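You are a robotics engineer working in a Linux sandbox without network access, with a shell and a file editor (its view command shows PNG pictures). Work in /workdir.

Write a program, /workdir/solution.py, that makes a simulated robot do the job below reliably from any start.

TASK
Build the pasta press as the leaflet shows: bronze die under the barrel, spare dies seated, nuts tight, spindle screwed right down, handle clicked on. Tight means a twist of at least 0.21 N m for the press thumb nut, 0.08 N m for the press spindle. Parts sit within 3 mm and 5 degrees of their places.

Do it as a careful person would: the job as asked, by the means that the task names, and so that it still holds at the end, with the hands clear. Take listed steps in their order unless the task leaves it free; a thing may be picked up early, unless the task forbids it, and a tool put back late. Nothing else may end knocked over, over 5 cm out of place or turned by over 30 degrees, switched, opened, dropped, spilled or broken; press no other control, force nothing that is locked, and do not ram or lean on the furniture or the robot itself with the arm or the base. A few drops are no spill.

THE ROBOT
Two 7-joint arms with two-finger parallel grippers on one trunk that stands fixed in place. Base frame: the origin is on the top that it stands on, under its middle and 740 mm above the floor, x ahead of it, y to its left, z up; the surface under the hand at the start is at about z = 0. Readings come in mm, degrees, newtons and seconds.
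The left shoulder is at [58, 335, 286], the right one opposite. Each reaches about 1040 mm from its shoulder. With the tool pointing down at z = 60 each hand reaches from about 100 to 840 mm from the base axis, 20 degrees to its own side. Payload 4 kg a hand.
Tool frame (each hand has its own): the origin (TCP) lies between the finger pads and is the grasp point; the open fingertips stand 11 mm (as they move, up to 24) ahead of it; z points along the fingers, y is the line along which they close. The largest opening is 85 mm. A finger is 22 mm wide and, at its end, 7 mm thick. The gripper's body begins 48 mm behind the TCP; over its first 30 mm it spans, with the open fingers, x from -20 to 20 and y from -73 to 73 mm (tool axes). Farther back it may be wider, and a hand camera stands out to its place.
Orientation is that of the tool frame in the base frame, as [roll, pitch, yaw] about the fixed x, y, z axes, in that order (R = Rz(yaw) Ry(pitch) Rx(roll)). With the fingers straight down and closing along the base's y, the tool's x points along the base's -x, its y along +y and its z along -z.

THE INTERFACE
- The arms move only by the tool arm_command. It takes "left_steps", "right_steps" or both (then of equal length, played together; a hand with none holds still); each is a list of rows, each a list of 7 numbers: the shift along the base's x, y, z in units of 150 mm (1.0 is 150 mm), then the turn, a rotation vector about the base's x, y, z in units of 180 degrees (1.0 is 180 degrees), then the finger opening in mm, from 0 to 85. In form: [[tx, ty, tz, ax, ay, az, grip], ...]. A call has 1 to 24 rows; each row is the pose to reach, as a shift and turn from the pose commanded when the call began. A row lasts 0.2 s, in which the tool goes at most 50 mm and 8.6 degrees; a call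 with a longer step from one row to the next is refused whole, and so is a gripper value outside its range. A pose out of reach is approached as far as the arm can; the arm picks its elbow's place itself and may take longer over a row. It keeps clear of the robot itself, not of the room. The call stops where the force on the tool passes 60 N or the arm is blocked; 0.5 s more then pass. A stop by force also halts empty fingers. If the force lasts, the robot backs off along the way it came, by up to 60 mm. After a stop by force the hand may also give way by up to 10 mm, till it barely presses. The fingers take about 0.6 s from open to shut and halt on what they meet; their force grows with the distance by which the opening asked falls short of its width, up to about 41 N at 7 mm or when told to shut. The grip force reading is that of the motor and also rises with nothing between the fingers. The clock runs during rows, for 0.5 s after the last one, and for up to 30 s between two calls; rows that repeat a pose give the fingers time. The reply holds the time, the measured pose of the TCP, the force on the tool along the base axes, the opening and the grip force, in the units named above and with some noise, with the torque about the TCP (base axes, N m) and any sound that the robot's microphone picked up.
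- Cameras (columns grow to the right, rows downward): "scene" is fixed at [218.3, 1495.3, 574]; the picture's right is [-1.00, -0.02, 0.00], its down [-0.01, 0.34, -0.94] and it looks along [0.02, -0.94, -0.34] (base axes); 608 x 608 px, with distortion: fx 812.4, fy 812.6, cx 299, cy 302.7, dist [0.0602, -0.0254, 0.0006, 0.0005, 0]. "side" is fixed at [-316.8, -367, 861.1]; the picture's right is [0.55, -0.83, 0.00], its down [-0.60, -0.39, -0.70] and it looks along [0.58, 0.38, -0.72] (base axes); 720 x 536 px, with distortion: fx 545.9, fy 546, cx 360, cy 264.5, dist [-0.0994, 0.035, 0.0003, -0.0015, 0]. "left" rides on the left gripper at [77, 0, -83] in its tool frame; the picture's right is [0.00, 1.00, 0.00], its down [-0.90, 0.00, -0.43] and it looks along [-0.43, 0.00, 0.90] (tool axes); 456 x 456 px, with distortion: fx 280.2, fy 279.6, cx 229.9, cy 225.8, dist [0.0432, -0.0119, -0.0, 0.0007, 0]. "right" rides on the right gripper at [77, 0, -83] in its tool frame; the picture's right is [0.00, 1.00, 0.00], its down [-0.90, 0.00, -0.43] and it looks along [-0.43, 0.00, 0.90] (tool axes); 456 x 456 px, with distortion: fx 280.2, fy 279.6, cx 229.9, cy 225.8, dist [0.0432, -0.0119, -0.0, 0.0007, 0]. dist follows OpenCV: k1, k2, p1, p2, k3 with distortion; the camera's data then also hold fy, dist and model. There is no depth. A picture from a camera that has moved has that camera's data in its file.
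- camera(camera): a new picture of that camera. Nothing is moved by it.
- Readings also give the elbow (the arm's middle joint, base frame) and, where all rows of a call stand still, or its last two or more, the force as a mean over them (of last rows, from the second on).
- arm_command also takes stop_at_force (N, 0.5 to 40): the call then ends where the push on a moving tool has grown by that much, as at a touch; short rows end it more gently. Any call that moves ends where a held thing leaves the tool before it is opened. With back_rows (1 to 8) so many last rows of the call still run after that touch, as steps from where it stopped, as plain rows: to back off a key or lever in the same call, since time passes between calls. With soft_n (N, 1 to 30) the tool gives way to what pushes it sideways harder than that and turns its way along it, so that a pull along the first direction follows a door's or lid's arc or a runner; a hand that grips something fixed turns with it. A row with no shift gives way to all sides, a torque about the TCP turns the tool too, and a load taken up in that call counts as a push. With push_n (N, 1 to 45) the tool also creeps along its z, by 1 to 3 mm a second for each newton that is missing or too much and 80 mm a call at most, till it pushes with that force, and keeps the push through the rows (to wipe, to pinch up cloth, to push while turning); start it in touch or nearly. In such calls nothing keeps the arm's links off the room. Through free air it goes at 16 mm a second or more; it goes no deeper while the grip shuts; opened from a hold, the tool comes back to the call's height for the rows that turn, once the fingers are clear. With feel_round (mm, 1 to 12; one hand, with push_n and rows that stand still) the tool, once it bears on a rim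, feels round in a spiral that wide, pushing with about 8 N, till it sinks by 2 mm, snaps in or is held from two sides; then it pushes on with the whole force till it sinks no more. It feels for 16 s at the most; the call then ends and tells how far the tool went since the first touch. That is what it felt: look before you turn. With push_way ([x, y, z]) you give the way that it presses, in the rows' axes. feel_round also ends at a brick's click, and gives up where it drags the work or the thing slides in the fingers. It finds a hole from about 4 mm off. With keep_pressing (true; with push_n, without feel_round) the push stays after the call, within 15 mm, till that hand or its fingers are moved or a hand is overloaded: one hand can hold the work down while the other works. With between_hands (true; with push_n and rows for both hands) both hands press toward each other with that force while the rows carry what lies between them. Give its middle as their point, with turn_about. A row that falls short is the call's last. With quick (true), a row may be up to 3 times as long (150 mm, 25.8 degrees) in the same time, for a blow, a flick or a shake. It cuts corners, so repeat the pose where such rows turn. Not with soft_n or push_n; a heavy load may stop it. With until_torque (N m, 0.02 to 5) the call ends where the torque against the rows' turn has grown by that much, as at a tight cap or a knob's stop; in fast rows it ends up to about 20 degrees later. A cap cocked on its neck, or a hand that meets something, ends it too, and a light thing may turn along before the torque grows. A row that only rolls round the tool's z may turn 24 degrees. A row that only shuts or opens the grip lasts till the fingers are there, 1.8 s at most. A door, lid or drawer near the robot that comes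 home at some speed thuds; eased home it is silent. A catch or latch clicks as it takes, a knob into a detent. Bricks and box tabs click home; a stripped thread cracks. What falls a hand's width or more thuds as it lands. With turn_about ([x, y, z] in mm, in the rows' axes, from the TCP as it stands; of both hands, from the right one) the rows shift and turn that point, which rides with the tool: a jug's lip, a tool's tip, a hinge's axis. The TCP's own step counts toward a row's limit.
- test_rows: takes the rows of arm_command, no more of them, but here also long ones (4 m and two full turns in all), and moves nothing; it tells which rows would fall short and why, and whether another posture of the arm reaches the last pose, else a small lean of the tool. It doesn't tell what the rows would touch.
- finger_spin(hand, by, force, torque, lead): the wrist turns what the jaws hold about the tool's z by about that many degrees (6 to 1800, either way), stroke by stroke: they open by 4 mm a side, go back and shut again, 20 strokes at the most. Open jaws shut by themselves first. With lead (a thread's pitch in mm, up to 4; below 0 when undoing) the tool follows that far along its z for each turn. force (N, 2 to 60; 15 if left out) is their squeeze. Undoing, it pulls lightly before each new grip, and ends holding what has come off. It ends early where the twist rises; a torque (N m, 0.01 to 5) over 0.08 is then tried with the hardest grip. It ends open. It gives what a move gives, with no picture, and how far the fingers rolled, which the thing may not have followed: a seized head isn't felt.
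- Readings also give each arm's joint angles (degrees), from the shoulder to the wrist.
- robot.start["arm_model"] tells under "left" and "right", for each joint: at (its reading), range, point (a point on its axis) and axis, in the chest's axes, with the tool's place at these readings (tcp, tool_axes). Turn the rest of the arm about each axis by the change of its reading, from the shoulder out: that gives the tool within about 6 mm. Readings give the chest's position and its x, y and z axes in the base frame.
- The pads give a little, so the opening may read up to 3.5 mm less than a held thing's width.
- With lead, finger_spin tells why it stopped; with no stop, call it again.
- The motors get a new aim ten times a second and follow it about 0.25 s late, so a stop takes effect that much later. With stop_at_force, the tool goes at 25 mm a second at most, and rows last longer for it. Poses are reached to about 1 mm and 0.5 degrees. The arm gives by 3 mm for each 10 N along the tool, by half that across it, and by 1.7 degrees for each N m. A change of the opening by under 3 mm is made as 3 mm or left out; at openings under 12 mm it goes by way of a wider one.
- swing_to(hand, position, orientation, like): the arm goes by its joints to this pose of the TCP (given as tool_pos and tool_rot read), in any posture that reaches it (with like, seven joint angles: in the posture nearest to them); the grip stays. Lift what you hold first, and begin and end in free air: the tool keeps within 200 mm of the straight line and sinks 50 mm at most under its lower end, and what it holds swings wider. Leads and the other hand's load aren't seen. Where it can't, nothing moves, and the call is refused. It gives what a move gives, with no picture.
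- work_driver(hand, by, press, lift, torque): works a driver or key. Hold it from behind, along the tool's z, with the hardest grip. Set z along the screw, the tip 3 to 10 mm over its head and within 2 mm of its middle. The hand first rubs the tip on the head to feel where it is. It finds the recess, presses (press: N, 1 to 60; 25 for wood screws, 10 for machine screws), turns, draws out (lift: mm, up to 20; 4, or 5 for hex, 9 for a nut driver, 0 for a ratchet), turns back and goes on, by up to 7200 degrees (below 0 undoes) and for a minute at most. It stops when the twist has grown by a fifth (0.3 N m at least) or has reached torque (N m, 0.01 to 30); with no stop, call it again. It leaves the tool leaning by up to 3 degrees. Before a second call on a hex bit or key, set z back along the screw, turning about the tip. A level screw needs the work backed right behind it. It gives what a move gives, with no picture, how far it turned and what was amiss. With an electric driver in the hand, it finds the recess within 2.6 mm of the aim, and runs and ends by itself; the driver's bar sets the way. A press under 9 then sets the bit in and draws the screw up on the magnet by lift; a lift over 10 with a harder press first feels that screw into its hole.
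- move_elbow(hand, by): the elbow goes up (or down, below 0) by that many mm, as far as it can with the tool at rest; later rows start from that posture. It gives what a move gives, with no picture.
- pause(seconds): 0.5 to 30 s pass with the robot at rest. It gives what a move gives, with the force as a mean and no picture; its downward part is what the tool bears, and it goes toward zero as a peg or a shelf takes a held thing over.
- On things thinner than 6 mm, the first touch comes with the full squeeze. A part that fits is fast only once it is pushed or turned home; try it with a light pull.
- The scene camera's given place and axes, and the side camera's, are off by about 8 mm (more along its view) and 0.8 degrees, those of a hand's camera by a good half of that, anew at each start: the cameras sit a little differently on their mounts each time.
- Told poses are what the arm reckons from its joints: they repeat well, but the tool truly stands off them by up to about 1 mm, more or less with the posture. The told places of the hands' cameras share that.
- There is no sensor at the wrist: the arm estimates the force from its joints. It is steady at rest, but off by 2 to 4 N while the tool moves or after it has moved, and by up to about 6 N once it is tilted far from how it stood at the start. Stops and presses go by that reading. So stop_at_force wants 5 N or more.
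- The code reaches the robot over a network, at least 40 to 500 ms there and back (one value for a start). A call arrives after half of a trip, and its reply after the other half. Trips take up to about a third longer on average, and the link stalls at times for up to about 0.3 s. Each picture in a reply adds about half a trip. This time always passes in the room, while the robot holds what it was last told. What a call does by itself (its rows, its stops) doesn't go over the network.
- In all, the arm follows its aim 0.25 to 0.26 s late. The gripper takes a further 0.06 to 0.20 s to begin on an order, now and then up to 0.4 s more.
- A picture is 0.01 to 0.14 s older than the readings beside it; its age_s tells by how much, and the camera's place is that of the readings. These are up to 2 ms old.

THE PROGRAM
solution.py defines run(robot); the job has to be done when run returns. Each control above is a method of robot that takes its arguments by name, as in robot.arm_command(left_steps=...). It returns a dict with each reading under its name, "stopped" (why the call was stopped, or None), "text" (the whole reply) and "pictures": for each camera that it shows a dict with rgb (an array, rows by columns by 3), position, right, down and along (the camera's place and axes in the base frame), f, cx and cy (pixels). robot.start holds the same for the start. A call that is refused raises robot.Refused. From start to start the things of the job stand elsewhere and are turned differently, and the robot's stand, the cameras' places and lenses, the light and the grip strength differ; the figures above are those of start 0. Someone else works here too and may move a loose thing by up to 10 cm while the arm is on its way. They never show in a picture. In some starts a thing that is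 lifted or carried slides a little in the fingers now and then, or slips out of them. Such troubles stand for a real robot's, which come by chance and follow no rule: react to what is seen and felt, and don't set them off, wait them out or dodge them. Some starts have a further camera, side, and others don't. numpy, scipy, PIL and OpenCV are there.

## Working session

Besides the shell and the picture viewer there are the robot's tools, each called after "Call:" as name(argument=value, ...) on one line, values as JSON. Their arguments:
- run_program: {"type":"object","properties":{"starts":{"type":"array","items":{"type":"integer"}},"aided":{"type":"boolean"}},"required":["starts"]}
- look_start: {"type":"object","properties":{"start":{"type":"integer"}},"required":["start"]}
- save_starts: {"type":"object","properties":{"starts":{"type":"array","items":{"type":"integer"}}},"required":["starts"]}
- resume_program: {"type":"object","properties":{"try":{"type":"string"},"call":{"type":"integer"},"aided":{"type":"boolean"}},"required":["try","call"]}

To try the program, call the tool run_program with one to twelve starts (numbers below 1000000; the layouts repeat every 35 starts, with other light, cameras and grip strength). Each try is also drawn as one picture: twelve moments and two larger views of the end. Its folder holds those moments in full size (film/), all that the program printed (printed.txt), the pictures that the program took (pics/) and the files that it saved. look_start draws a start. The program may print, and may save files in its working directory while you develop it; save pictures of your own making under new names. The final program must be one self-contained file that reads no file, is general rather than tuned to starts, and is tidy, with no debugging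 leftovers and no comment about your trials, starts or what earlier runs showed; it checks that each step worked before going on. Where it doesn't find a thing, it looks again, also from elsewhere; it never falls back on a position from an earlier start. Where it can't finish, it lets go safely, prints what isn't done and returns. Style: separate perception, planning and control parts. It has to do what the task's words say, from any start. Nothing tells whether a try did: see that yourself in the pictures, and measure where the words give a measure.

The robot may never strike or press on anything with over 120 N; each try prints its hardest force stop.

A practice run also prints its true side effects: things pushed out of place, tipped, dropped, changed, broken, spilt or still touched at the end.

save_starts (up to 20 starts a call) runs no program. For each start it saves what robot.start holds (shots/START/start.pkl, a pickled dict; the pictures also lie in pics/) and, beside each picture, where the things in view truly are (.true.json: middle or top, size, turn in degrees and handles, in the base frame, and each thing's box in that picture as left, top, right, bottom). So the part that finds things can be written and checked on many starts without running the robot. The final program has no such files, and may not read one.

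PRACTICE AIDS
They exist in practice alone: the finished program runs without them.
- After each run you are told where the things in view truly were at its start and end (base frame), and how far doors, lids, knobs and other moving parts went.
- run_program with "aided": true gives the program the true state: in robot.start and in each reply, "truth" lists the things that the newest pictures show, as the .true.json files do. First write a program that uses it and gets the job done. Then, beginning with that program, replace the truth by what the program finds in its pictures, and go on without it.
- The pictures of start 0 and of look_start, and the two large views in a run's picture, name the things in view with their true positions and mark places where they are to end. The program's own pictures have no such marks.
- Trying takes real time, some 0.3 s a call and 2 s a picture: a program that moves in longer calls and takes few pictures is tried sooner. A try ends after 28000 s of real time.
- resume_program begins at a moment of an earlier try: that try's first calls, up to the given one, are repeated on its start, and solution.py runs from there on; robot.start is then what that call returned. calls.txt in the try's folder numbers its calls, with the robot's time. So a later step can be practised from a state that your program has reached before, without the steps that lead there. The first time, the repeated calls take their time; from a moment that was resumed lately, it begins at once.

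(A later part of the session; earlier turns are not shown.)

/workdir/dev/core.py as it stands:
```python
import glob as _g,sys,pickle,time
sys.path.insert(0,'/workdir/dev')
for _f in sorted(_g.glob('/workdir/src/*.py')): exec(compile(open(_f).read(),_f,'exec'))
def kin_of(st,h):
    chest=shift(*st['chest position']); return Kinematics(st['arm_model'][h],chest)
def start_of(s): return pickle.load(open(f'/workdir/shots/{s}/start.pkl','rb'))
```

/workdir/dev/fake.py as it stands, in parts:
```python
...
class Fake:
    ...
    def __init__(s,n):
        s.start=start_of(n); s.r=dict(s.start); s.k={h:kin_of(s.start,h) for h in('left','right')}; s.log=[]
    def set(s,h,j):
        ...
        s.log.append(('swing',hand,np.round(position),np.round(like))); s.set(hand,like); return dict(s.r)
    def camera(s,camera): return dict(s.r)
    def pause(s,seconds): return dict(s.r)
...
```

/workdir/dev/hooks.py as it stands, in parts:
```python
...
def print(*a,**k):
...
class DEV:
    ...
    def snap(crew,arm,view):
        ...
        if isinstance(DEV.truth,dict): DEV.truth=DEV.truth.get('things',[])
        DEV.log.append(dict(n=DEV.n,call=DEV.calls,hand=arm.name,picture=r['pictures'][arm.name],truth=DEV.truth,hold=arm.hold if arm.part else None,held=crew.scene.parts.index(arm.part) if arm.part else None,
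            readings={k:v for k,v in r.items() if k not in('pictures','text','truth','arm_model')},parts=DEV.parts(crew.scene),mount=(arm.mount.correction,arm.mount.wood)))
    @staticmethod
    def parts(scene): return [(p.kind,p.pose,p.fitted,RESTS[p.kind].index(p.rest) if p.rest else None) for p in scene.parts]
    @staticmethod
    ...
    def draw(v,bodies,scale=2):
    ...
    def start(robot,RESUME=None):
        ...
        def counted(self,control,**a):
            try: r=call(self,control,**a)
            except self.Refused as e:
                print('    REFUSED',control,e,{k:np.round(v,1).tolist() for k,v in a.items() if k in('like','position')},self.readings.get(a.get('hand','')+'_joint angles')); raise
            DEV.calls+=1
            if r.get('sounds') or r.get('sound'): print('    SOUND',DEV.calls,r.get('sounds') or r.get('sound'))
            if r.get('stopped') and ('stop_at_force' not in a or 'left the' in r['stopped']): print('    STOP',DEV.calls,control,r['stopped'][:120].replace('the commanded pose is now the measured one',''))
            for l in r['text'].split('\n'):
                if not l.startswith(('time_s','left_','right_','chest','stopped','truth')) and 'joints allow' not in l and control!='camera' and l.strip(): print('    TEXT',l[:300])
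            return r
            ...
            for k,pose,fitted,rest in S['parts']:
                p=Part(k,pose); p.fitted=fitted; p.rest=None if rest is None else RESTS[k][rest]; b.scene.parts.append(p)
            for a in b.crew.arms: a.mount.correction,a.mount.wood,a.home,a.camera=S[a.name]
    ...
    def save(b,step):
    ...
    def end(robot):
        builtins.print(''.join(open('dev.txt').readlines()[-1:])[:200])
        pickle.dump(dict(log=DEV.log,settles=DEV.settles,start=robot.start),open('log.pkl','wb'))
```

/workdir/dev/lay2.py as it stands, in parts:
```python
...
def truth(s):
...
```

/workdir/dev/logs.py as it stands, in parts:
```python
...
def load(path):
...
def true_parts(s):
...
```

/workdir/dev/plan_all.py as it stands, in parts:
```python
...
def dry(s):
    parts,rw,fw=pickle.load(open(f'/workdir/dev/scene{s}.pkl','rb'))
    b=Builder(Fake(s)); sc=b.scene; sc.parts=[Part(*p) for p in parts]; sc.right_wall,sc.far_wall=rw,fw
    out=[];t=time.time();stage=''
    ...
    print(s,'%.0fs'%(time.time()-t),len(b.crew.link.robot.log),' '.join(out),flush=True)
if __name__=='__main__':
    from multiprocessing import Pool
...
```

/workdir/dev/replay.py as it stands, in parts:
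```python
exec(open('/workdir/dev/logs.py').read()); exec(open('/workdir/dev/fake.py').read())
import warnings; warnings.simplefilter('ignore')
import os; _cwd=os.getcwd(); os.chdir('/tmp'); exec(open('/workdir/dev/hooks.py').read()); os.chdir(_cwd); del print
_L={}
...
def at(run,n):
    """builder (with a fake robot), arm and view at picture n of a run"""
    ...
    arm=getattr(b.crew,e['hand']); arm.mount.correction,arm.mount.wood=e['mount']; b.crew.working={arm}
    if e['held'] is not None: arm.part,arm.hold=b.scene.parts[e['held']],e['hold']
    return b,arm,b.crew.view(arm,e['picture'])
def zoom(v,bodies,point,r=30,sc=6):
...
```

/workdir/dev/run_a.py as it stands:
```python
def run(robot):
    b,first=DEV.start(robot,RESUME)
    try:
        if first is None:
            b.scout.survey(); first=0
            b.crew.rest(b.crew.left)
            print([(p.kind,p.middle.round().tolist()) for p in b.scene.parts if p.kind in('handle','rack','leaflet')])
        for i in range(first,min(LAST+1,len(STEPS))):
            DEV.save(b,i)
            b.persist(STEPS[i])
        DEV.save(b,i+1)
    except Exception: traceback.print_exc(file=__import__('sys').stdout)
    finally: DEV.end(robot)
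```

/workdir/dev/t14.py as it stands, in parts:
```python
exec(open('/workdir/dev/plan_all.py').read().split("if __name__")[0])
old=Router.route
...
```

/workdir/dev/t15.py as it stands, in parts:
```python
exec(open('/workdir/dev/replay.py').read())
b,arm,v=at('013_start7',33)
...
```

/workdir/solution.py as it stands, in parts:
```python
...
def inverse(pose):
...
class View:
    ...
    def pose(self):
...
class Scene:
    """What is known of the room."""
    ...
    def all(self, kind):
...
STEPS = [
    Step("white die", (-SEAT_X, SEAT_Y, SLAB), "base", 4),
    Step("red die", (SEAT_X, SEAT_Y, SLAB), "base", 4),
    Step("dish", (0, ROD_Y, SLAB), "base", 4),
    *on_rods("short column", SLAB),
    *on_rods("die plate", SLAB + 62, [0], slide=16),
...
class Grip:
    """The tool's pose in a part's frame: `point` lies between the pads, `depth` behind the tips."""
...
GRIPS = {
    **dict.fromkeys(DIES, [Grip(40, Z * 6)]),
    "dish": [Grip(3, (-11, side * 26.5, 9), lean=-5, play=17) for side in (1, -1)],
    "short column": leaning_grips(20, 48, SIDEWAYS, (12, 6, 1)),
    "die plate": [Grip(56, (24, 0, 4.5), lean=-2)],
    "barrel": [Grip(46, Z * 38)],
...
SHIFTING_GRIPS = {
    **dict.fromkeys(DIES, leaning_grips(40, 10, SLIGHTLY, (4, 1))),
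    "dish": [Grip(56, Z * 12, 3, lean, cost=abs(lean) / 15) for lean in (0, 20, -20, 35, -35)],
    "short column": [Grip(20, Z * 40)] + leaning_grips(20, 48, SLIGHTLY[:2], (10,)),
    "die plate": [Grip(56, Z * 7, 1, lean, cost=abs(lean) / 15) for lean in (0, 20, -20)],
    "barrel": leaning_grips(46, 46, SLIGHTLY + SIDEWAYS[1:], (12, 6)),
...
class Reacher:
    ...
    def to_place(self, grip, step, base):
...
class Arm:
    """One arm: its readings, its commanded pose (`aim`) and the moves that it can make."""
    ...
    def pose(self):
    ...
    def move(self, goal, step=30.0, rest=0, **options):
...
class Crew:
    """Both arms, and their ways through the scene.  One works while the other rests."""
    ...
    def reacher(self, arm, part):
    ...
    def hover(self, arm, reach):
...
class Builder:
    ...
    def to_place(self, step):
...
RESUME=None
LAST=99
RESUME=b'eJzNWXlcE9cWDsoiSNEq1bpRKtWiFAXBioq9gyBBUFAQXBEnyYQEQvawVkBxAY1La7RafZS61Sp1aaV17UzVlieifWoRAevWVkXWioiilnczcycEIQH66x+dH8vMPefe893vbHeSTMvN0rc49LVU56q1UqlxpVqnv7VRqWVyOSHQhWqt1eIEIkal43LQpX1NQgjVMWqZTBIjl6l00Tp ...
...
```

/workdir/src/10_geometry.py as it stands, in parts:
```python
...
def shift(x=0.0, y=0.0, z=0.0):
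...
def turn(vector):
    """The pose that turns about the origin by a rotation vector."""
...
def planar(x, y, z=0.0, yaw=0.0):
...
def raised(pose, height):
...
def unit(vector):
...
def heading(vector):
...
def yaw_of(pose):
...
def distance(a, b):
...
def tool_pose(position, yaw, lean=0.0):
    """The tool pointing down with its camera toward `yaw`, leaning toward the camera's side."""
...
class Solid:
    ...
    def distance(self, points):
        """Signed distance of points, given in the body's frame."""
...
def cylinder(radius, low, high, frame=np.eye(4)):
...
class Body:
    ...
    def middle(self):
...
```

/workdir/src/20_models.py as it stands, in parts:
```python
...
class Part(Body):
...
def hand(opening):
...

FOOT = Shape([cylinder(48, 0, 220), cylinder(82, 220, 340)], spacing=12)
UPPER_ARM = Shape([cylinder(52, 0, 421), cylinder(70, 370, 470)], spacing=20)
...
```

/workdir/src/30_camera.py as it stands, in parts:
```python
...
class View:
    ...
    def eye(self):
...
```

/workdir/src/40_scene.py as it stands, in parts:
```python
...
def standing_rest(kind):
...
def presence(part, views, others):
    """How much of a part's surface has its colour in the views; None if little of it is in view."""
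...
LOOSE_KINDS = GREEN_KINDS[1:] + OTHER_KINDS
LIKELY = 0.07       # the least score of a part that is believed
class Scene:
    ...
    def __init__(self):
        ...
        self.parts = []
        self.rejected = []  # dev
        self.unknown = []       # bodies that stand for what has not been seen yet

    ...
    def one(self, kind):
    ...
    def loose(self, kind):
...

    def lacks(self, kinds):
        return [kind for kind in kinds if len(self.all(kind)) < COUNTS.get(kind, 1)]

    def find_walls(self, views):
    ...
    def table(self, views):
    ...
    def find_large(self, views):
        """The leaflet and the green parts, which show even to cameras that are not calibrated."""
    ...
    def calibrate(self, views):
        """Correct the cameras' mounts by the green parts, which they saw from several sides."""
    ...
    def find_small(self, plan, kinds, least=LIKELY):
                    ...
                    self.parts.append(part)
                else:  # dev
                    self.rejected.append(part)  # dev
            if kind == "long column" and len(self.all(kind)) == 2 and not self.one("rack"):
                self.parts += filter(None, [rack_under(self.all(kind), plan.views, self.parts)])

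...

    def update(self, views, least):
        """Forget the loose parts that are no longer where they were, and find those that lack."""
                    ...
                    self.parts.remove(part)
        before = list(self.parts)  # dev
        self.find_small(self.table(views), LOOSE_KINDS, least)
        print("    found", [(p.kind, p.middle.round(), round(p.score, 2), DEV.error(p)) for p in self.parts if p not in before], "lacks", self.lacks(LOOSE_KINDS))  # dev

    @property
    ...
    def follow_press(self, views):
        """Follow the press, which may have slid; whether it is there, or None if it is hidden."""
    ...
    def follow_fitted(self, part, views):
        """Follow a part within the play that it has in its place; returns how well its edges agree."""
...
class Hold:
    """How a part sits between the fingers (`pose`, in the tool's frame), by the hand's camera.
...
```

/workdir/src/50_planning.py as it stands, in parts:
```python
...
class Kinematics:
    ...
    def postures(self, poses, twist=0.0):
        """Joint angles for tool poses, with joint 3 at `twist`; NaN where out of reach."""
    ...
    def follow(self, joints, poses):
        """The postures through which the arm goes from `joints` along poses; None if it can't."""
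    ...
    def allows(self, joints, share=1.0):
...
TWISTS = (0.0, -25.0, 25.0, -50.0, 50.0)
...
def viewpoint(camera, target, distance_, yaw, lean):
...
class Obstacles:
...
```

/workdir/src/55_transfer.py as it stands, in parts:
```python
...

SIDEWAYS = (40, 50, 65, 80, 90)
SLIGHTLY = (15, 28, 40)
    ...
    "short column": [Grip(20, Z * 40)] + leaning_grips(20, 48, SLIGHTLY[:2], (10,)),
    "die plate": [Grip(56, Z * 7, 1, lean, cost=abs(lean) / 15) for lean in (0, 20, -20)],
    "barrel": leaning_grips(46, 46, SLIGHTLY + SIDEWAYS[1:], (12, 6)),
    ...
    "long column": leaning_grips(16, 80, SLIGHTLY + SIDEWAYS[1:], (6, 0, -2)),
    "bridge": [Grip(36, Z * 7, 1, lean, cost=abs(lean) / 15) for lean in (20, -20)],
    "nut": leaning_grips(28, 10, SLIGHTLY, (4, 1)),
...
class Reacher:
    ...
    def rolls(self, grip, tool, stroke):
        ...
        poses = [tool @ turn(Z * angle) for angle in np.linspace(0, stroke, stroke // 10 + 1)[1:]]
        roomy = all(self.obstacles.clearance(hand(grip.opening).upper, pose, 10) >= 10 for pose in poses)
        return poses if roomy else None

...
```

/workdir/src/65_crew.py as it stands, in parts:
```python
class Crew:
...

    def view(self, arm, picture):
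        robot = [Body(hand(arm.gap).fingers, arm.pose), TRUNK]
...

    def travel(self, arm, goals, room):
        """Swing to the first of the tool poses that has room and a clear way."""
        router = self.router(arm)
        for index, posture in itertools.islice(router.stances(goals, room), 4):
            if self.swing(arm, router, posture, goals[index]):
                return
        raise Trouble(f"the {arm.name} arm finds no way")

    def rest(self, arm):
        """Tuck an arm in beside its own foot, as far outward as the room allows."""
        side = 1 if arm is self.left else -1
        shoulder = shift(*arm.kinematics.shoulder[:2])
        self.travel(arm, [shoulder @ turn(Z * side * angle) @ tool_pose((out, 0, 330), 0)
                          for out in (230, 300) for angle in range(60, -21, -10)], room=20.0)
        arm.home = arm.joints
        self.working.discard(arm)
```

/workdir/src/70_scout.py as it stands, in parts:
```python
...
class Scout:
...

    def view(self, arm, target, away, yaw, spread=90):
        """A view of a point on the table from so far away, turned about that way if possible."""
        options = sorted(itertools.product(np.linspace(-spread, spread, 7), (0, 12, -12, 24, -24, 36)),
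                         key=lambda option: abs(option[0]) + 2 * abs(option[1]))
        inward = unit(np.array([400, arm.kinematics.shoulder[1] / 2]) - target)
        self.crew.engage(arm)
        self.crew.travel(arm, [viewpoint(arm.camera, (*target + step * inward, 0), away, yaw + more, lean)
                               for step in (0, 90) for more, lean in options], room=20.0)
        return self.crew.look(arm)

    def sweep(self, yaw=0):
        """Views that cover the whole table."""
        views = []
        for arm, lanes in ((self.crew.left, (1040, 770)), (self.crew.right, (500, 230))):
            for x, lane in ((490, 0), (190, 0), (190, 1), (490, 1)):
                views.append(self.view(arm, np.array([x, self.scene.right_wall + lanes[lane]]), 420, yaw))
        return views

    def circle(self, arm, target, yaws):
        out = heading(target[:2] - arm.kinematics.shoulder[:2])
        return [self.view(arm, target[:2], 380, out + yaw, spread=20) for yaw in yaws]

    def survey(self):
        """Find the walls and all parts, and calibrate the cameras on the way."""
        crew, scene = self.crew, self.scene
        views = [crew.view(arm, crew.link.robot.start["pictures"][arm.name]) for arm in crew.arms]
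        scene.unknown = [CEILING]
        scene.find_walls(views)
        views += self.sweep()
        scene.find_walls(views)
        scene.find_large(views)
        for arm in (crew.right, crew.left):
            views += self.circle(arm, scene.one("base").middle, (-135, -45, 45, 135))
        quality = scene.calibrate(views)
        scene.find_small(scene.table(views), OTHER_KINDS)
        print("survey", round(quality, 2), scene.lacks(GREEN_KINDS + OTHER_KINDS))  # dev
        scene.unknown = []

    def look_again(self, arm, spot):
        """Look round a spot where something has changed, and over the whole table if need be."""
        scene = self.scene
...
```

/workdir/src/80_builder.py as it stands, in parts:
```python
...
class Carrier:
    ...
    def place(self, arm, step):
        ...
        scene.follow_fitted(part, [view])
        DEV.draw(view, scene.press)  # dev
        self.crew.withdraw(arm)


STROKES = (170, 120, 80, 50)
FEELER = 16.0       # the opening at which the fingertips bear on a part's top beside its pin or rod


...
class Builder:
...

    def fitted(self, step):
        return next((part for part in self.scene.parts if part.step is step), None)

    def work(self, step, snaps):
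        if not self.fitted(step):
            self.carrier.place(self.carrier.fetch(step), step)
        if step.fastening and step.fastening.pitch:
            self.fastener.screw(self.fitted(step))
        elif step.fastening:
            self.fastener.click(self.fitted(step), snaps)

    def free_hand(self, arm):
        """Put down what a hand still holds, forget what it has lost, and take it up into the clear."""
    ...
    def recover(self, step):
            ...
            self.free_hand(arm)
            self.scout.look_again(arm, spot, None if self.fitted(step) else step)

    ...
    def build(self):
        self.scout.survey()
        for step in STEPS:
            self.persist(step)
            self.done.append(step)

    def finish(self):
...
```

```bash
cd /workdir && cat > dev/ed.py <<'E'
def sub(p,old,new,cnt=1):
    s=open(p).read(); assert old in s,(p,old); open(p,'w').write(s.replace(old,new,cnt))
def between(p,a,b,new):
    s=open(p).read(); i=s.index(a); j=s.index(b,i) if b else len(s); open(p,'w').write(s[:i]+new+s[j:])
E
python3 - <<'E'
exec(open('dev/ed.py').read())
p='src/70_scout.py'
between(p,'    def view(self',None,'''    def view(self, arm, target, away, yaw, spread=90):
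        """A view of a point on the table from so far away, turned about that way, if one can be had."""
        options = sorted(itertools.product(np.linspace(-spread, spread, 7), (0, 12, -12, 24, -24, 36)),
                         key=lambda option: abs(option[0]) + 2 * abs(option[1]))
        inward = unit(np.array([400, arm.kinematics.shoulder[1] / 2]) - target)
        self.crew.engage(arm)
        poses = [viewpoint(arm.camera, (*target + step * inward, 0), away + back, yaw + more, lean)
                 for step, back in ((0, 0), (90, 0), (0, 80)) for more, lean in options]
        return [self.crew.look(arm)] if self.crew.travel(arm, poses, room=20.0) else []

    def sweep(self, yaw=0):
        """Views that cover the whole table."""
        views = []
        for arm, lanes in ((self.crew.left, (1040, 770)), (self.crew.right, (500, 230))):
            for x, lane in ((490, 0), (190, 0), (190, 1), (490, 1)):
                views += self.view(arm, np.array([x, self.scene.right_wall + lanes[lane]]), 420, yaw)
        return views

    def circle(self, arm, target, yaws):
        out = heading(target[:2] - arm.kinematics.shoulder[:2])
        return [view for yaw in yaws for view in self.view(arm, target[:2], 380, out + yaw, spread=20)]

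    def survey(self):
        """Find the walls and all parts, and calibrate the cameras on the way."""
        crew, scene = self.crew, self.scene
        views = [crew.view(arm, crew.link.robot.start["pictures"][arm.name]) for arm in crew.arms]
        scene.unknown = [CEILING]
        scene.find_walls(views)
        for yaw in (0, 90, -90):
            views += self.sweep(yaw)
            scene.find_walls(views)
            scene.find_large(views)
            if not scene.lacks(("leaflet", "base")):
                break
        if not scene.one("base"):
            raise Trouble("the base of the press is not to be seen")
        for arm in (crew.right, crew.left):
            views += self.circle(arm, scene.one("base").middle, (-135, -45, 45, 135))
        quality = scene.calibrate(views)
        scene.find_small(scene.table(views), LOOSE_KINDS)
        print("survey", round(quality, 2), scene.lacks(LOOSE_KINDS))  # dev
        if scene.lacks(LOOSE_KINDS):
            scene.find_small(scene.table(views + self.sweep(90)), LOOSE_KINDS)
            print("survey again", scene.lacks(LOOSE_KINDS))  # dev
        scene.unknown = []

    def look_again(self, arm, spot, step):
        """Look round a spot where something has changed, and over the whole table if need be."""
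        views = self.circle(arm, spot, (-70, 0, 70))
        self.scene.update(views, 2 * LIKELY, step)
        for yaw in (0, 90):
            if self.scene.lacks([step.kind]):
                views += self.sweep(yaw)
                self.scene.update(views, LIKELY, step)
''')
p='src/65_crew.py'
between(p,'    def travel(self',None,'''    def travel(self, arm, goals, room):
        """Swing to the first of the tool poses that has room and a clear way, if there is one."""
        router = self.router(arm)
        return any(self.swing(arm, router, posture, goals[index])
                   for index, posture in itertools.islice(router.stances(goals, room), 4))

    def rest(self, arm):
        """Tuck an arm in beside its own foot, as far outward as the room allows."""
        side = 1 if arm is self.left else -1
        shoulder = shift(*arm.kinematics.shoulder[:2])
        poses = [shoulder @ turn(Z * side * angle) @ tool_pose((out, 0, 330), 0)
                 for out in (230, 300) for angle in range(60, -21, -10)]
        if not self.travel(arm, poses, room=20.0):
            raise Trouble(f"the {arm.name} arm finds no way to its rest")
        arm.home = arm.joints
        self.working.discard(arm)
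''')
p='src/40_scene.py'
sub(p,'''    def update(self, views, least):''','''    def find_in_place(self, step, views):
        """Look for a part that was lost on its way to its place: it may have dropped there."""
        part = Part(step.kind, raised(self.one("base").pose @ step.place, step.proud))
        if self.follow_fitted(part, views) > 0.35 and (presence(part, views, self.parts) or 0) > 0.15:
            part.rest = standing_rest(step.kind)
            part.step = step if step.entry > 12 else None
            self.parts.append(part)

    def update(self, views, least, step):''')
sub(p,'''        before = list(self.parts)  # dev
''','''        before = list(self.parts)  # dev
        if self.lacks([step.kind]) and not self.fitted(step):
            self.find_in_place(step, views)
''')
sub(p,'''    def lacks(self, kinds):''','''    def fitted(self, step):
        return next((part for part in self.parts if part.step is step), None)

    def lacks(self, kinds):''')
sub(p,'''        self.rejected = []  # dev
''','')
sub(p,'''                else:  # dev
                    self.rejected.append(part)  # dev
''','')
p='src/80_builder.py'
between(p,'    def fitted(self, step):','    def free_hand','''    def work(self, step, snaps):
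        if not self.scene.fitted(step):
            self.carrier.place(self.carrier.fetch(step), step)
        if step.fastening and step.fastening.pitch:
            self.fastener.screw(self.scene.fitted(step))
        elif step.fastening:
            self.fastener.click(self.scene.fitted(step), snaps)

''')
sub(p,'None if self.fitted(step) else step)','step)')
sub(p,'''        DEV.draw(view, scene.press)  # dev
        self.crew.withdraw(arm)
''','''        DEV.draw(view, scene.press)  # dev
        self.crew.withdraw(arm)
        share = presence(part, [view], scene.parts)
        if share is not None and share < 0.08:
            scene.parts.remove(part)
            raise Trouble(f"the {step.kind} is not seen in its place")
''')
sub(p,'''        self.scout.survey()
        for step in STEPS:
            self.persist(step)
''','''        self.scout.survey()
        for step in STEPS:
            DEV.save(self, STEPS.index(step))  # dev
            self.persist(step)
''')
sub('src/70_scout.py','''        scene.unknown = []
''','''        scene.unknown = []
        crew.rest(crew.left)
''')
p='dev/hooks.py'
sub(p,"hold=arm.hold if arm.part else None","hold=(arm.hold.pose,arm.hold.error,arm.hold.quality) if arm.hold else None")
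sub(p,"(p.kind,p.pose,p.fitted,","(p.kind,p.pose,STEPS.index(p.step) if p.step else None,")
sub(p,"p=Part(k,pose); p.fitted=fitted;","p=Part(k,pose); p.step=None if fitted is None else STEPS[fitted];")
sub(p,"except self.Refused as e:","except Refusal as e:")
sub(p,"and 'joints allow' not in l","and 'joints allow' not in l and not l.startswith(('fingers rolled','strokes'))")
sub(p,"            if r.get('sounds') or r.get('sound'): print('    SOUND',DEV.calls,r.get('sounds') or r.get('sound'))\n","")
sub(p,"''.join(open('dev.txt').readlines()[-1:])[:200])","''.join(open('dev.txt').readlines()[-1:])[:200])")
sub(p,"settles=DEV.settles,","")
open('dev/run_a.py','w').write('''def run(robot):
    b,first=DEV.start(robot,RESUME)
    try:
        try:
            if first is None: b.build()
            else:
                b.done=STEPS[:first]
                for i in range(first,min(LAST+1,len(STEPS))):
                    DEV.save(b,i); b.persist(STEPS[i]); b.done.append(STEPS[i])
        except Trouble as t: print('Stopped:',t)
        b.finish()
    except Exception: traceback.print_exc(file=_out); traceback.print_exc(file=__import__('sys').stdout)
    finally: DEV.end(robot)
''')
p='dev/replay.py'
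sub(p,"p=Part(k,pose); p.fitted=fitted;","p=Part(k,pose); p.step=None if fitted is None or fitted is False else STEPS[fitted];")
sub(p,"arm.part,arm.hold=b.scene.parts[e['held']],e['hold']","""
        h=arm.hold=Hold.__new__(Hold); h.part=b.scene.parts[e['held']]
        h.pose,h.error,h.quality=e['hold'] if isinstance(e['hold'],tuple) else (e['hold'],np.eye(4),.65)""")
sub('dev/fake.py',"def camera(s,camera): return dict(s.r)","def camera(s,camera): return dict(s.r)")
E
grep -n "SLID\|held free" runs/014_start2/dev.txt | cut -c1-170; python3 - <<'E'
import pickle
L=pickle.load(open('/workdir/runs/014_start2/log.pkl','rb'))
print([(e['n'],e['parts'][e['held']][0]) for e in L['log'] if e['held'] is not None])
E
```

```text
20:    held free 0.78 [-0.5  0.2  1.3] [ 0.   3.4 -0. ] level 0.41 [-0.5  0.2  0. ] [0. 0. 0.] err[0.5 0.7 0.2]
66:    held free 0.78 [-1.7  0.1  5.6] [0.  3.4 0. ] level 0.52 [ 0.1  0.2 -0. ] [0. 0. 0.] err[-1.3  0.7  3.9]
109:    held free 0.73 [0.1 0.3 2.4] [-0.   3.1  0. ] level 0.42 [0.7 0.3 0. ] [-0.  0. -0.] err[-0.4  0.7 -0.4]
138:    held free 0.98 [-0.3  0.1  0.5] [-0.  -0.2  0.1] level 0.87 [-0.2 -0.1  0. ] [-0.   0.   0.1] err[ 0.1 -0.1 -0.1] yaw-0.1 tilt1
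190:    held free 0.38 [ 0.5  0.3 -1.3] [-0.   1.3 -0. ] level 0.35 [ 0.7  0.3 -0. ] [0. 0. 0.] err[ 0.8 -0.3 20.1] tilt1
238:    held free 0.8 [0.2 0.3 0.8] [-0.   2.8 -0. ] level 0.77 [ 0.   0.3 -0. ] [ 0. -0.  0.] err[1.4 0.5 0. ]
269:    held free 0.6 [1.2 0.1 0.2] [-0.  3. -0.] level 0.56 [ 0.2  0.1 -0. ] [ 0. -0.  0.] err[-0.4 -0.3 -0.5]
300:    held free 0.76 [-0.2  0.3  3.1] [ 0.   4.  -0.1] level 0.29 [0.4 0.4 0. ] [ 0.   0.  -0.6] err[ 0.5 -0.6  2.1] yaw0.5 tilt5
357:    held free 0.71 [-1.2  0.4  2.1] [0.  3.3 0. ] level 0.31 [-0.1 -0.2  0. ] [-0.  0. -0.] err[-0.6  0.7 -0.7]
387:    held free 0.57 [-0.5  0.4 -0. ] [ 0.  -0.6  0. ] level 0.55 [-0.1  0.4 -0. ] [-0. -0. -0.] err[ 0.1  0.7 -0.3]
417:    held free 0.6 [-0.4  0.1 -1.2] [ 0.   0.1 -0. ] level 0.57 [-0.9  0.  -0. ] [-0.  0.  0.] err[-0.3 -0.6 -0.6]
448:    held free 0.72 [-0.7 -0.   0.8] [ 0.  -0.2  0. ] level 0.69 [-0. -0. -0.] [0. 0. 0.] err[-0.4 -0.2  0.5] tilt1
478:    held free 0.53 [-0.6  0.3  0.5] [ 0.  -0.1  0. ] level 0.52 [-0.1  0.3 -0. ] [0. 0. 0.] err[ 0.5  0.1 -0.5]
529:    held free 0.55 [-0.2  0.1  1.5] [ 0.   0.5 -0. ] level 0.41 [-0.4 -0.2 -0. ] [ 0.  -0.   0.1] err[ 0.1 -0.7  2.1] yaw0.0
[(18, 'white die'), (19, 'white die'), (23, 'red die'), (24, 'red die'), (29, 'red die'), (30, 'red die'), (33, 'dish'), (34, 'dish'), (41, 'short column'), (42, 'short column'), (55, 'short column'), (56, 'short column'), (59, 'short column'), (60, 'short column'), (63, 'die plate'), (64, 'die plate'), (68, 'bronze die'), (69, 'bronze die'), (72, 'barrel'), (73, 'barrel'), (76, 'piston'), (77, 'piston'), (80, 'long column'), (81, 'long column'), (84, 'long column'), (85, 'long column'), (92, 'bridge'), (93, 'bridge')]
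```

```bash
cd /workdir && cat > dev/t17.py <<'E'
exec(open('/workdir/dev/replay.py').read())
ims=[]
for n in (41,23,63,55):
    b,arm,v=at('014_start2',n); t=time.time()
    r=arm.hold.follow(arm.pose,v,b.scene.parts); print(r,round(time.time()-t,1))
    ims.append(zoom(v,[arm.part],arm.part.middle,r=110,sc=2))
cv2.imwrite('/workdir/view/a.png',np.hstack(ims)[...,::-1])
for n in (33,41,55,59,63,92):
    b,arm,v=at('014_start2',n); print(n,b.scene.follow_press([v]))
for n in range(14,60):
    try: b,arm,v=at('014_start3',n)
    except IndexError: continue
    if arm.part and arm.part.kind=='short column': print(n,b.scene.follow_press([v]))
E
python3 dev/t17.py
```

```text
    held 0.4 search 0.81 of 0.65 [13.2  0.3 15.9] [ 0.1 -0.5  0.1] SLID err[ 0.4 -0.4 -0.1] tilt1
True 1.5
    held 0.83 of 0.65 [-2.3  0.2  6.5] [ 0.   3.2 -0. ] SLID err[ 1.6  0.8 -2.6]
True 0.0
    held 0.75 of 0.65 [-0.2  0.3  3.1] [ 0.   4.  -0.1] SLID err[-0.3 -0.3 -1. ] yaw0.0 tilt5
True 0.0
    held 0.86 of 0.65 [0.2 0.3 1.1] [-0.   3.6 -0. ] SLID err[ 3.9 -0.1 -1. ]
True 0.0
    q 0.62 288    press [ 0.4 -0.8] 0.42 err[0.4 0.7 0. ] yaw0.4
33 True
    q 0.9 88    press [-0.  -0.4] 0.06 err[0.5 0.3 0. ] yaw0.5
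41 True
    q 0.68 390    press [-0.5  3.5] -0.24 err[ 0.8 -0.1  0. ] yaw-0.0
55 True
    q 0.64 422    press [-2.4  0.1] -0.27 err[ 0.4 -0.8  0. ] yaw-0.5
59 True
    q 0.28 80 wider 0.73    press [ 7.  -2.4] -0.27 err[-0.9  1.6  0. ] yaw-1.6
63 True
    q 0.79 122    press [0.3 0.2] -0.08 err[ 0.1 -0.1  0. ] yaw-0.2
92 True
    q 0.66 108    press [0.4 0.3] -0.12 err[1.2 0.5 0. ] yaw-0.0
30 True
    q 0.59 150    press [-0.1 -0. ] 0.01 err[-3.6 -2.6  0. ] yaw-4.3
31 True
    q 0.16 110 wider 0.48    press [-0.9 -0.8] -2.08 err[0.7 0.9 0. ] yaw-0.8
34 True
    q 0.57 180    press [-0.3 -0.6] -0.02 err[0.4 0.3 0. ] yaw-0.9
35 True
```

```bash
cd /workdir && python3 - <<'E'
exec(open('dev/ed.py').read())
p='dev/plan_all.py'
between(p,"    b=Builder(Fake(s))","if __name__","""    b=Builder(Fake(s)); c=b.carrier; sc=b.scene; sc.parts=[Part(*p) for p in parts]; sc.right_wall,sc.far_wall=rw,fw
    out=[];t=time.time();stage=''
    for a in b.crew.arms: b.crew.rest(a)
    for st in STEPS:
        try:
            tag=''
            for rep in range(2):
                with contextlib.redirect_stdout(io.StringIO()):
                    plan=c.plan(st.kind,GRIPS[st.kind],c.to_place(st)); direct=bool(plan)
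                    if not plan and not rep: plan=c.plan(st.kind,GRIPS[st.kind]+SHIFTING_GRIPS[st.kind],c.to_free_spot)
                if not plan: raise Trouble('no plan'+tag)
                arm,part,grip,reach=plan
                arm.grip(grip.opening); stage='pick'; b.crew.hover(arm,reach); arm.grip(grip.width); arm.move(reach.top)
                h=arm.hold=Hold.__new__(Hold); h.part,h.pose=part,inverse(grip.pose)
                r2=(c.to_place(st) if direct else c.to_free_spot)(b.crew.reacher(arm,part),grip,part)
                stage='place'; b.crew.hover(arm,r2); arm.grip(grip.opening); arm.move(r2.top); arm.hold=None
                tag+=f"{arm.name[0]}{reach.merit:.0f}/{r2.merit:.0f}"+(f"c{grip.cost:.0f}" if grip.cost else '')
                if direct: break
                tag+='>>'; part.pose=r2.tool@inverse(grip.pose)
            out.append(f"{st.kind[:3]}:{tag}")
        except Trouble as e:
            out.append(f"**{st.kind}: {e} {stage}**"); part=[p for p in sc.all(st.kind) if not p.fitted][0]
        part.pose=sc.one('base').pose@st.place; part.step=st
        for a in b.crew.arms: a.hold=None
        if st.fastening:
            try:
                with contextlib.redirect_stdout(io.StringIO()):
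                    arm,stroke,tool=b.fastener.hover(part,*((GRIPS[part.kind][0],STROKES) if st.fastening.pitch else (Grip(0,Z*30,play=0),(0,))))
                b.crew.withdraw(arm); out.append(f"[{arm.name[0]}{stroke}]")
            except Trouble as e: out.append(f"**fasten {e}**")
    print(s,'%.0fs'%(time.time()-t),len(b.crew.link.robot.log),' '.join(out),flush=True)
Arm.check_hold=lambda s:None; Crew.look=lambda s,a:None; Scene.follow_press=Scene.follow_fitted=lambda *a:True
""")
sub('dev/fake.py',"s.r=dict(s.start);","s.r=dict(s.start); s.r['text']=''; s.r['stopped']=None;")
E
OMP_NUM_THREADS=1 python3 dev/plan_all.py 0 2 3 4 5 6 7 10; python3 dev/build.py final; python3 -m pyflakes solution.py 2>&1 | head
```

```text
0 11s 58 whi:r18/18 red:l18/14 dis:l18/5 sho:l17/16c3 sho:l17/17c3 die:l13/11 bro:l18/9 bar:l17/18c2>>l15/15 pis:r18/16 lon:r18/13 lon:l18/15 bri:l18/17 nut:l18/15 [l170] nut:l17/17 [l170] spi:l16/17 [l170] han:l18/18 [l0]
2 22s 78 whi:l18/17 red:l18/18c1>>r12/18 dis:l17/11 sho:l17/17c3 sho:l17/17c3 die:r18/13 bro:l16/18c1>>r18/15 bar:l15/18 pis:l18/17 lon:r18/15 lon:r18/15 bri:l16/18 nut:l18/17 [l170] nut:l18/17 [l170] spi:r16/15c8 [r170] han:l18/18 [l0]
3 11s 54 whi:r14/18 red:l18/16 dis:l18/7 sho:l17/16c3 sho:l17/17c3 die:l14/12 bro:l18/13 bar:r18/18 pis:r17/17 lon:r18/15 lon:r18/14 bri:l13/17 nut:l18/16 [l170] nut:l18/17 [l170] spi:l17/17c5 [l170] han:l18/18 [l0]
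4 17s 77 whi:l18/18 red:l16/18c1>>l16/16 dis:r18/11 sho:r17/17c3 sho:r17/17c3 die:r18/13 bro:l18/18c1>>l18/15 bar:l18/18 pis:l16/18c1>>l18/17 lon:r17/15 lon:r17/15 bri:l18/18 nut:l18/17 [l170] nut:l18/17 [l170] spi:l13/16c8 [l170] han:l18/18 [l0]
5 21s 80 whi:l18/15 red:l17/17c4>>r18/18 dis:l18/11 sho:l17/17c3 sho:r17/16c10 die:r18/13 bro:l18/15 bar:l11/18 pis:r16/17 lon:r18/15 lon:r18/15 bri:r18/18 nut:l18/17 [l170] nut:l18/17 [l170] spi:l18/16c4 [l170] han:l18/18 [l0]
6 21s 65 whi:r17/18 red:r13/18 dis:r15/17c2>>l17/7 sho:l18/16c3 sho:l17/17c3 **die plate: no plan place** bro:l17/13 bar:l18/16 pis:l18/16 lon:l18/14 lon:l18/15 **bridge: the right arm finds no way pick** nut:l18/17 [l170] nut:l18/17 [l170] spi:l17/17c3 [l170] han:l18/18 [l0]
7 17s 77 whi:l18/18 red:l18/16 dis:l18/9 sho:l18/17c3 sho:l17/17c3 die:r18/13 bro:r15/18c4>>r14/14 bar:r18/17 pis:l15/17 lon:r18/14 lon:r18/15 bri:r18/18 nut:l18/17 [l170] nut:l18/17 [l170] spi:l18/15c5 [l170] han:l18/18 [l0]
10 13s 73 whi:l18/18 red:r13/18 dis:r18/11 sho:r18/17c3 sho:r17/17c3 die:r14/13 bro:l18/15 bar:l16/18c2>>l15/18 pis:l18/17 lon:r18/15 lon:r18/15 bri:r18/18 nut:l18/17 [l170] nut:l18/17 [l170] spi:l14/17c8 [l170] han:l18/18 [l0]
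python3.13: No module named pyflakes
```

```bash
cd /workdir && sed -i 's/cylinder(82, 220, 340)/cylinder(76, 220, 340)/' src/20_models.py && sed -i 's/upper, pose, 10) >= 10/upper, pose, 16) >= 16/' src/55_transfer.py && OMP_NUM_THREADS=1 python3 dev/plan_all.py 6 24; python3 - <<'E'
exec(open('/workdir/dev/core.py').read())
from lay2 import truth
for s in range(35):
    T=truth(s); b=[t for t in T if 'base' in t['name']][0]; P=planar(*b['centre'][:2],0,b['yaw'])
    print(s,b['centre'][:2],b['yaw'],end=' | ')
E
```

```text
24 17s 74 whi:l18/12 red:l17/18c1>>l18/16 dis:l18/11 sho:l16/17c3 sho:l16/17c3 die:l10/13 bro:l18/14 bar:l15/18 pis:l18/17 lon:l18/15 lon:l18/15 bri:r15/18 nut:l18/17 [l170] nut:l18/17 [l170] spi:r9/14c6 [r170] han:l18/18 [l0]
6 19s 62 whi:r17/18 red:r13/18 dis:r10/11 sho:r17/17c3 sho:r17/17c3 **die plate: no plan place** bro:l17/13 bar:l18/16 pis:l18/16 lon:l18/14 lon:l18/15 **bridge: the right arm finds no way pick** nut:l18/17 [l170] nut:l18/17 [l170] spi:l17/17c3 [l170] han:l18/18 [l0]
0 [279.0, 235.0] 12.0 | 1 [303.0, 150.0] -1.0 | 2 [291.0, 24.0] -13.0 | 3 [265.0, 139.0] -17.0 | 4 [249.0, -6.0] 104.0 | 5 [332.0, 38.0] -90.0 | 6 [282.0, 188.0] -90.0 | 7 [215.0, -26.0] 96.0 | 8 [352.0, -45.0] -100.0 | 9 [357.0, 46.0] -96.0 | 10 [325.0, -45.0] -179.0 | 11 [329.0, 60.0] -89.0 | 12 [342.0, -149.0] -89.0 | 13 [293.0, 141.0] 0.0 | 14 [353.0, 85.0] 11.0 | 15 [211.0, 138.0] -99.0 | 16 [282.0, 88.0] -90.0 | 17 [342.0, 60.0] -90.0 | 18 [259.0, 150.0] 19.0 | 19 [332.0, 138.0] -90.0 | 20 [319.0, -38.0] -67.0 | 21 [264.0, 54.0] -89.0 | 22 [201.0, -57.0] 109.0 | 23 [297.0, 149.0] -5.0 | 24 [272.0, 84.0] -86.0 | 25 [206.0, -19.0] 175.0 | 26 [263.0, 48.0] -87.0 | 27 [290.0, -164.0] 79.0 | 28 [284.0, 46.0] -101.0 | 29 [211.0, 121.0] 115.0 | 30 [312.0, 184.0] -84.0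 | 31 [369.0, 43.0] -82.0 | 32 [344.0, -44.0] -87.0 | 33 [208.0, 174.0] -175.0 | 34 [282.0, -12.0] -90.0 | 
```

```bash
cd /workdir && sed -i 's/cylinder(76, 220, 340)/cylinder(70, 220, 340)/' src/20_models.py && OMP_NUM_THREADS=1 python3 dev/plan_all.py 6;  python3 - <<'E'
exec(open('/workdir/dev/core.py').read())
parts,rw,fw=pickle.load(open('/workdir/dev/scene6.pkl','rb'))
print(rw,fw,[(p[0],Part(*p).middle.round().tolist(),round(yaw_of(p[1]))) for p in parts])
E
```

```text
6 16s 70 whi:r17/18 red:r13/18 dis:r16/11 sho:r17/17c3 sho:r17/17c3 **die plate: no plan place** bro:l17/13 bar:l18/16 pis:l18/16 lon:l18/14 lon:l18/15 bri:r16/18 nut:l18/17 [l170] nut:l18/17 [l170] spi:l17/17c3 [l170] han:l18/18 [l0]
-447.0 725.0 [('leaflet', [636.0, 256.0, 124.0], 1), ('base', [282.0, 187.0, 110.0], -90), ('die plate', [138.0, 449.0, 6.0], -8), ('bridge', [213.0, 351.0, 11.0], -16), ('dish', [139.0, 231.0, 12.0], 84), ('handle', [436.0, 213.0, 15.0], 48), ('red die', [312.0, -202.0, 8.0], -90), ('long column', [402.0, -95.0, 60.0], -90), ('long column', [405.0, -41.0, 60.0], -90), ('rack', [406.0, -42.0, 20.0], -94), ('bronze die', [98.0, -53.0, 8.0], -90), ('piston', [-2.0, -106.0, 38.0], -90), ('barrel', [368.0, 589.0, 32.0], -90), ('white die', [217.0, 24.0, 8.0], -90), ('spindle', [434.0, -309.0, 12.0], 65), ('short column', [167.0, 122.0, 31.0], -90), ('short column', [513.0, -197.0, 31.0], -90), ('nut', [338.0, 12.0, 8.0], -90), ('nut', [222.0, -83.0, 8.0], -90)]
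```

```bash
cd /workdir && cat > dev/t18.py <<'E'
exec(open('/workdir/dev/plan_all.py').read().split("if __name__")[0])
s=6
parts,rw,fw=pickle.load(open(f'/workdir/dev/scene{s}.pkl','rb'))
b=Builder(Fake(s)); c=b.carrier; sc=b.scene; sc.parts=[Part(*p) for p in parts]; sc.right_wall,sc.far_wall=rw,fw
for a in b.crew.arms: b.crew.rest(a)
for st in STEPS[:5]:
    p=sc.loose(st.kind)[0]; p.pose=sc.one('base').pose@st.place; p.step=st
part=sc.one('die plate')
for arm in b.crew.arms:
    r=b.crew.reacher(arm,part)
    for g in GRIPS['die plate']+SHIFTING_GRIPS['die plate']:
        a=r.to_part(g,part.pose); print(arm.name,a and round(a.merit,1), bool(r.to_place(g,STEPS[5],sc.one('base'))), bool(c.to_free_spot(r,g,part)),end=' ')
        for tw in twins('die plate'):
            T=part.pose@tw@g.pose; h=hand(g.opening)
            print('|',[round(r.obstacles.clearance(x,raised(T,z),30)) for z in(0,70) for x in(h.tips,h.upper)],[not np.isnan(arm.kinematics.postures([T],t)[0,0]) for t in TWISTS],end='')
        print()
print(np.round([p[:3,3] for p in free_spots(sc,part)][::3]))
E
python3 dev/t18.py
```

```text
left None True True | [9, 30, 30, 30] [False, False, False, False, False]| [20, 17, 30, 11] [False, False, False, False, False]
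left None False True | [8, 29, 30, 29] [False, False, False, False, False]| [8, 25, 30, 11] [False, False, False, False, False]
left None False True | [8, 30, 30, 30] [False, False, False, False, False]| [9, 10, 30, 10] [False, False, False, False, False]
left None False True | [9, 10, 30, 10] [False, False, False, False, False]| [8, 30, 30, 24] [False, False, False, False, False]
right None True False | [9, 30, 30, 24] [False, False, False, False, False]| [20, 17, 30, 11] [False, False, False, False, False]
right None False False | [8, 29, 30, 29] [False, False, False, False, False]| [8, 25, 30, 11] [False, False, False, False, False]
right None False True | [8, 30, 30, 18] [False, False, False, False, False]| [9, 10, 30, 10] [False, False, False, False, False]
right None False True | [9, 10, 30, 10] [False, False, False, False, False]| [8, 30, 30, 18] [False, False, False, False, False]
[[ 380.  443.    0.]
 [ 240. -297.    0.]
 [ 220. -217.    0.]]
```

```bash
cd /workdir && python3 - <<'E'
exec(open('dev/ed.py').read())
p='src/55_transfer.py'
sub(p,'''SIDEWAYS = (40''','''def bar_grips(width, leans):
    """Grips across the middle of a flat part, the fingertips' low corners just clear of the table."""
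    return [Grip(width, Z * (2.5 + 11 * np.sin(np.radians(lean))), 0, side * lean, cost=lean / 15)
            for lean in leans for side in (1, -1)]


SIDEWAYS = (40''')
sub(p,'''[Grip(56, Z * 7, 1, lean, cost=abs(lean) / 15) for lean in (0, 20, -20)]''','bar_grips(56, (5, 20, 35, 48))')
sub(p,'''[Grip(36, Z * 7, 1, lean, cost=abs(lean) / 15) for lean in (20, -20)]''','bar_grips(36, (20, 35, 48))')
sub('src/20_models.py','cylinder(70, 220, 340)','cylinder(74, 220, 340)')
E
cat dev/lay2.py; python3 - <<'E'
exec(open('/workdir/dev/logs.py').read())
for s in (0,2,3,4,5,6,7,10,24):
    parts,rw,fw=pickle.load(open(f'/workdir/dev/scene{s}.pkl','rb'))
    print(s,rw,fw,[(p[0],p[1][:3,3].round().tolist(),round(yaw_of(p[1]))) for p in parts if p[0] in('leaflet','rack')],len(true_parts(s)))
    sp=[Part(*p) for p in parts if p[0]=='spindle'][0]; t=[p for p in true_parts(s) if p.kind=='spindle'][0]; print('   ',sp.pose[:3,2].round(2),t.pose[:3,2].round(2),(sp.middle-t.middle).round(1))
print([len(true_parts(s)) for s in range(35)])
E
```

```text
import json,glob,pickle,sys
import numpy as np
def truth(s):
    T={}
    for f in glob.glob(f'/workdir/shots/{s}/pics/*.true.json'):
        for t in json.load(open(f))['things']:
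            T[(t['name'],tuple(t['centre']))]=t
    return [T[k] for k in sorted(T)]
if __name__=='__main__':
    names={}
    for s in range(35):
        T=truth(s)
        for t in T: names.setdefault(t['name'],[]).append(t)
        f=lambda n:[ (int(t['centre'][0]),int(t['centre'][1]),int(t['centre'][2]),int(t['yaw']),t['tilt']) for t in T if t['name']==n]
        print(s,len(T),'base',f('pasta press base'),'spin',f('press spindle'),'short',[a[2::2] for a in f('short press column')],'long',[a[2::2] for a in f('long press column')])
    for n,L in names.items():
        c=np.array([t['centre'] for t in L]); print(n,len(L),c.min(0),c.max(0),set(tuple(t['size']) for t in L),set(t['tilt'] for t in L))
0 -492.0 790.0 [('leaflet', [566.0, 141.0, 0.0], 0), ('rack', [434.0, -160.0, 0.0], -89)] 16
    [0. 0. 1.] [0. 0. 1.] [-0.2 -0.2  4. ]
2 -592.0 770.0 [('leaflet', [566.0, 39.0, 0.0], 0), ('rack', [452.0, -299.0, 0.0], -89)] 16
    [-0.89 -0.46  0.06] [-0.96 -0.28 -0.03] [-0.8 -1.5 -7. ]
3 -492.0 775.0 [('leaflet', [560.0, 160.0, 0.0], 1), ('rack', [458.0, -131.0, 0.0], -85)] 16
    [0.91 0.4  0.14] [-0.95 -0.31  0.1 ] [ 0.3 -1.4 -2. ]
4 -652.0 730.0 [('leaflet', [508.0, -66.0, 0.0], -1), ('rack', [390.0, -346.0, 0.0], -86)] 16
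    [-0.45  0.89  0.04] [ 0.98 -0.17 -0.05] [-1.7 -0.5 -1.6]
5 -597.0 780.0 [('leaflet', [567.0, 97.0, 0.0], -1), ('rack', [480.0, -163.0, 0.0], -103)] 16
    [-0.99 -0.09  0.11] [ 0.89 -0.44  0.1 ] [ 0.4 -0.1  1. ]
6 -447.0 725.0 [('leaflet', [518.0, 255.0, 0.0], 1), ('rack', [404.0, -68.0, 0.0], -94)] 16
    [0.41 0.9  0.16] [0.24 0.96 0.1 ] [0.3 0.1 0.4]
7 -647.0 725.0 [('leaflet', [517.0, -12.0, 0.0], 0), ('rack', [462.0, -275.0, 0.0], -93)] 16
    [-0.59  0.8   0.07] [-0.51  0.86 -0.03] [-1.1 -1.  -3.8]
10 -692.0 765.0 [('leaflet', [569.0, -54.0, 0.0], 0), ('rack', [438.0, -377.0, 0.0], -89)] 16
    [0.01 0.99 0.14] [-0.48 -0.87  0.1 ] [-0.6 -0.9  0.1]
24 -547.0 720.0 [('leaflet', [516.0, 93.0, 0.0], 1), ('rack', [385.0, -209.0, 0.0], -90)] 16
    [-0.7  -0.7   0.13] [-0.61 -0.78  0.1 ] [-0.2  0.4 -1.9]
[16, 16, 16, 16, 16, 16, 16, 16, 16, 16, 16, 16, 16, 16, 16, 16, 16, 16, 16, 16, 16, 16, 16, 16, 16, 16, 16, 16, 16, 16, 16, 16, 16, 16, 16]
```

```bash
cd /workdir && OMP_NUM_THREADS=1 python3 dev/plan_all.py 6 2 && python3 dev/build.py dev/run_a.py && python3 -c "
import ast,builtins,symtable
src=open('solution.py').read(); g={}
import os; os.chdir('/tmp'); exec(compile(src,'s','exec'),g)
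def walk(t):
    for s in t.get_symbols():
        if s.is_global() and s.is_referenced() and s.get_name() not in g and not hasattr(builtins,s.get_name()): print('undefined',s.get_name(),t.get_name())
    for c in t.get_children(): walk(c)
walk(symtable.symtable(src,'s','exec'))
"
```

```text
6 20s 70 whi:r17/18 red:r13/18 dis:r12/11 sho:r17/17c3 sho:r17/17c3 die:l15/17c3>>l16/12 bro:l17/13 bar:l18/16 pis:l18/16 lon:l18/14 lon:l18/15 bri:r16/18 nut:l18/17 [l170] nut:l18/17 [l170] spi:l17/17c3 [l170] han:l18/18 [l0]
2 21s 78 whi:l18/17 red:l18/18c1>>r12/18 dis:l17/11 sho:l17/17c3 sho:l17/17c3 die:r18/13 bro:l18/18c1>>r18/15 bar:l15/18 pis:l18/17 lon:r18/15 lon:r18/15 bri:l16/18 nut:l18/17 [l170] nut:l18/17 [l170] spi:r16/15c8 [r170] han:l18/18 [l0]
undefined z top
undefined side top
undefined lean top
```

```bash
cd /workdir && cat > /tmp/conv.py <<'E'
exec(open('/workdir/dev/core.py').read())
S=pickle.load(open('/workdir/runs/014_start0/state12.pkl','rb'))
base=[p for p in S['parts'] if p[0]=='base'][0][1]
S['parts']=[(k,P,min((i for i,s in enumerate(STEPS) if s.kind==k),key=lambda i:distance(base@STEPS[i].place,P)) if f else None,r) for k,P,f,r in S['parts']]
print([(p[0],p[2]) for p in S['parts']])
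pickle.dump(S,open('/tmp/state12.pkl','wb'))
E
python3 /tmp/conv.py && python3 dev/build.py dev/run_a.py /tmp/state12.pkl
```

```text
[('leaflet', None), ('base', None), ('die plate', 5), ('dish', 2), ('handle', None), ('red die', 1), ('long column', 9), ('rack', None), ('bronze die', 6), ('piston', 8), ('barrel', 7), ('white die', 0), ('spindle', None), ('short column', 3), ('short column', 4), ('nut', None), ('nut', None), ('long column', 10), ('bridge', 11)]
resume at call 504 step 12
```

Call:
resume_program(try="014_start0", call=504, aided=true)

```text
start 0: the program ran to its end; ended at 1476 s after 221 calls; force stops 0; side effects: none; picture: runs/021_start0/film.png
truly, at the start (base frame, mm): pasta press base middle [279.0, 235.0, 110.0], turned 12.0 degrees; catch dish middle [452.0, 554.0, 12.0], turned -158.0 degrees; white die middle [172.0, 53.0, 8.0], turned 157.0 degrees; red die middle [276.0, -182.0, 8.0], turned 151.0 degrees; short press column middle [357.0, -165.0, 31.0], turned -69.0 degrees; long press column middle [435.0, -132.0, 60.0], turned -90.0 degrees; short press column middle [501.0, -102.0, 31.0], turned 87.0 degrees; long press column middle [435.0, -187.0, 60.0], turned -90.0 degrees; die plate middle [336.0, 416.0, 6.0], turned -145.0 degrees; bronze die middle [86.0, -101.0, 8.0], turned -117.0 degrees; press barrel middle [158.0, 520.0, 32.0], turned 127.0 degrees; press piston middle [630.0, -215.0, 38.0], turned 50.0 degrees; press bridge middle [510.0, 393.0, 11.0], turned -83.0 degrees; press thumb nut middle [254.0, -12.0, 8.0], turned -3.0 degrees; press thumb nut middle [342.0, -101.0, 8.0], turned -179.0 degrees; press spindle middle [435.0, -244.0, 52.0], turned -90.0 degrees
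truly, at the end (base frame, mm): pasta press base middle [279.0, 236.0, 110.0], turned 12.0 degrees; catch dish middle [273.0, 261.0, 28.0], turned 12.0 degrees; white die middle [241.0, 185.0, 24.0], turned 123.0 degrees; red die middle [335.0, 206.0, 24.0], turned -32.0 degrees; short press column middle [203.0, 245.0, 47.0], turned 47.0 degrees; long press column middle [344.0, 275.0, 140.0], turned 89.0 degrees; short press column middle [344.0, 276.0, 47.0], turned 85.0 degrees; long press column middle [203.0, 245.0, 140.0], turned -47.0 degrees; die plate middle [273.0, 260.0, 84.0], turned -168.0 degrees; press barrel middle [273.0, 261.0, 122.0], turned 49.0 degrees; press piston middle [273.0, 262.0, 137.0], turned 107.0 degrees; press bridge middle [274.0, 260.0, 201.0], turned 12.0 degrees; press thumb nut middle [344.0, 275.0, 217.0], turned 76.0 degrees; press thumb nut middle [203.0, 245.0, 209.0], turned -1.0 degrees; press spindle middle [435.0, -244.0, 52.0], turned -90.0 degrees; press handle middle [475.0, 109.0, 15.0], turned -135.0 degrees
Not done: nut, spindle, handle
```

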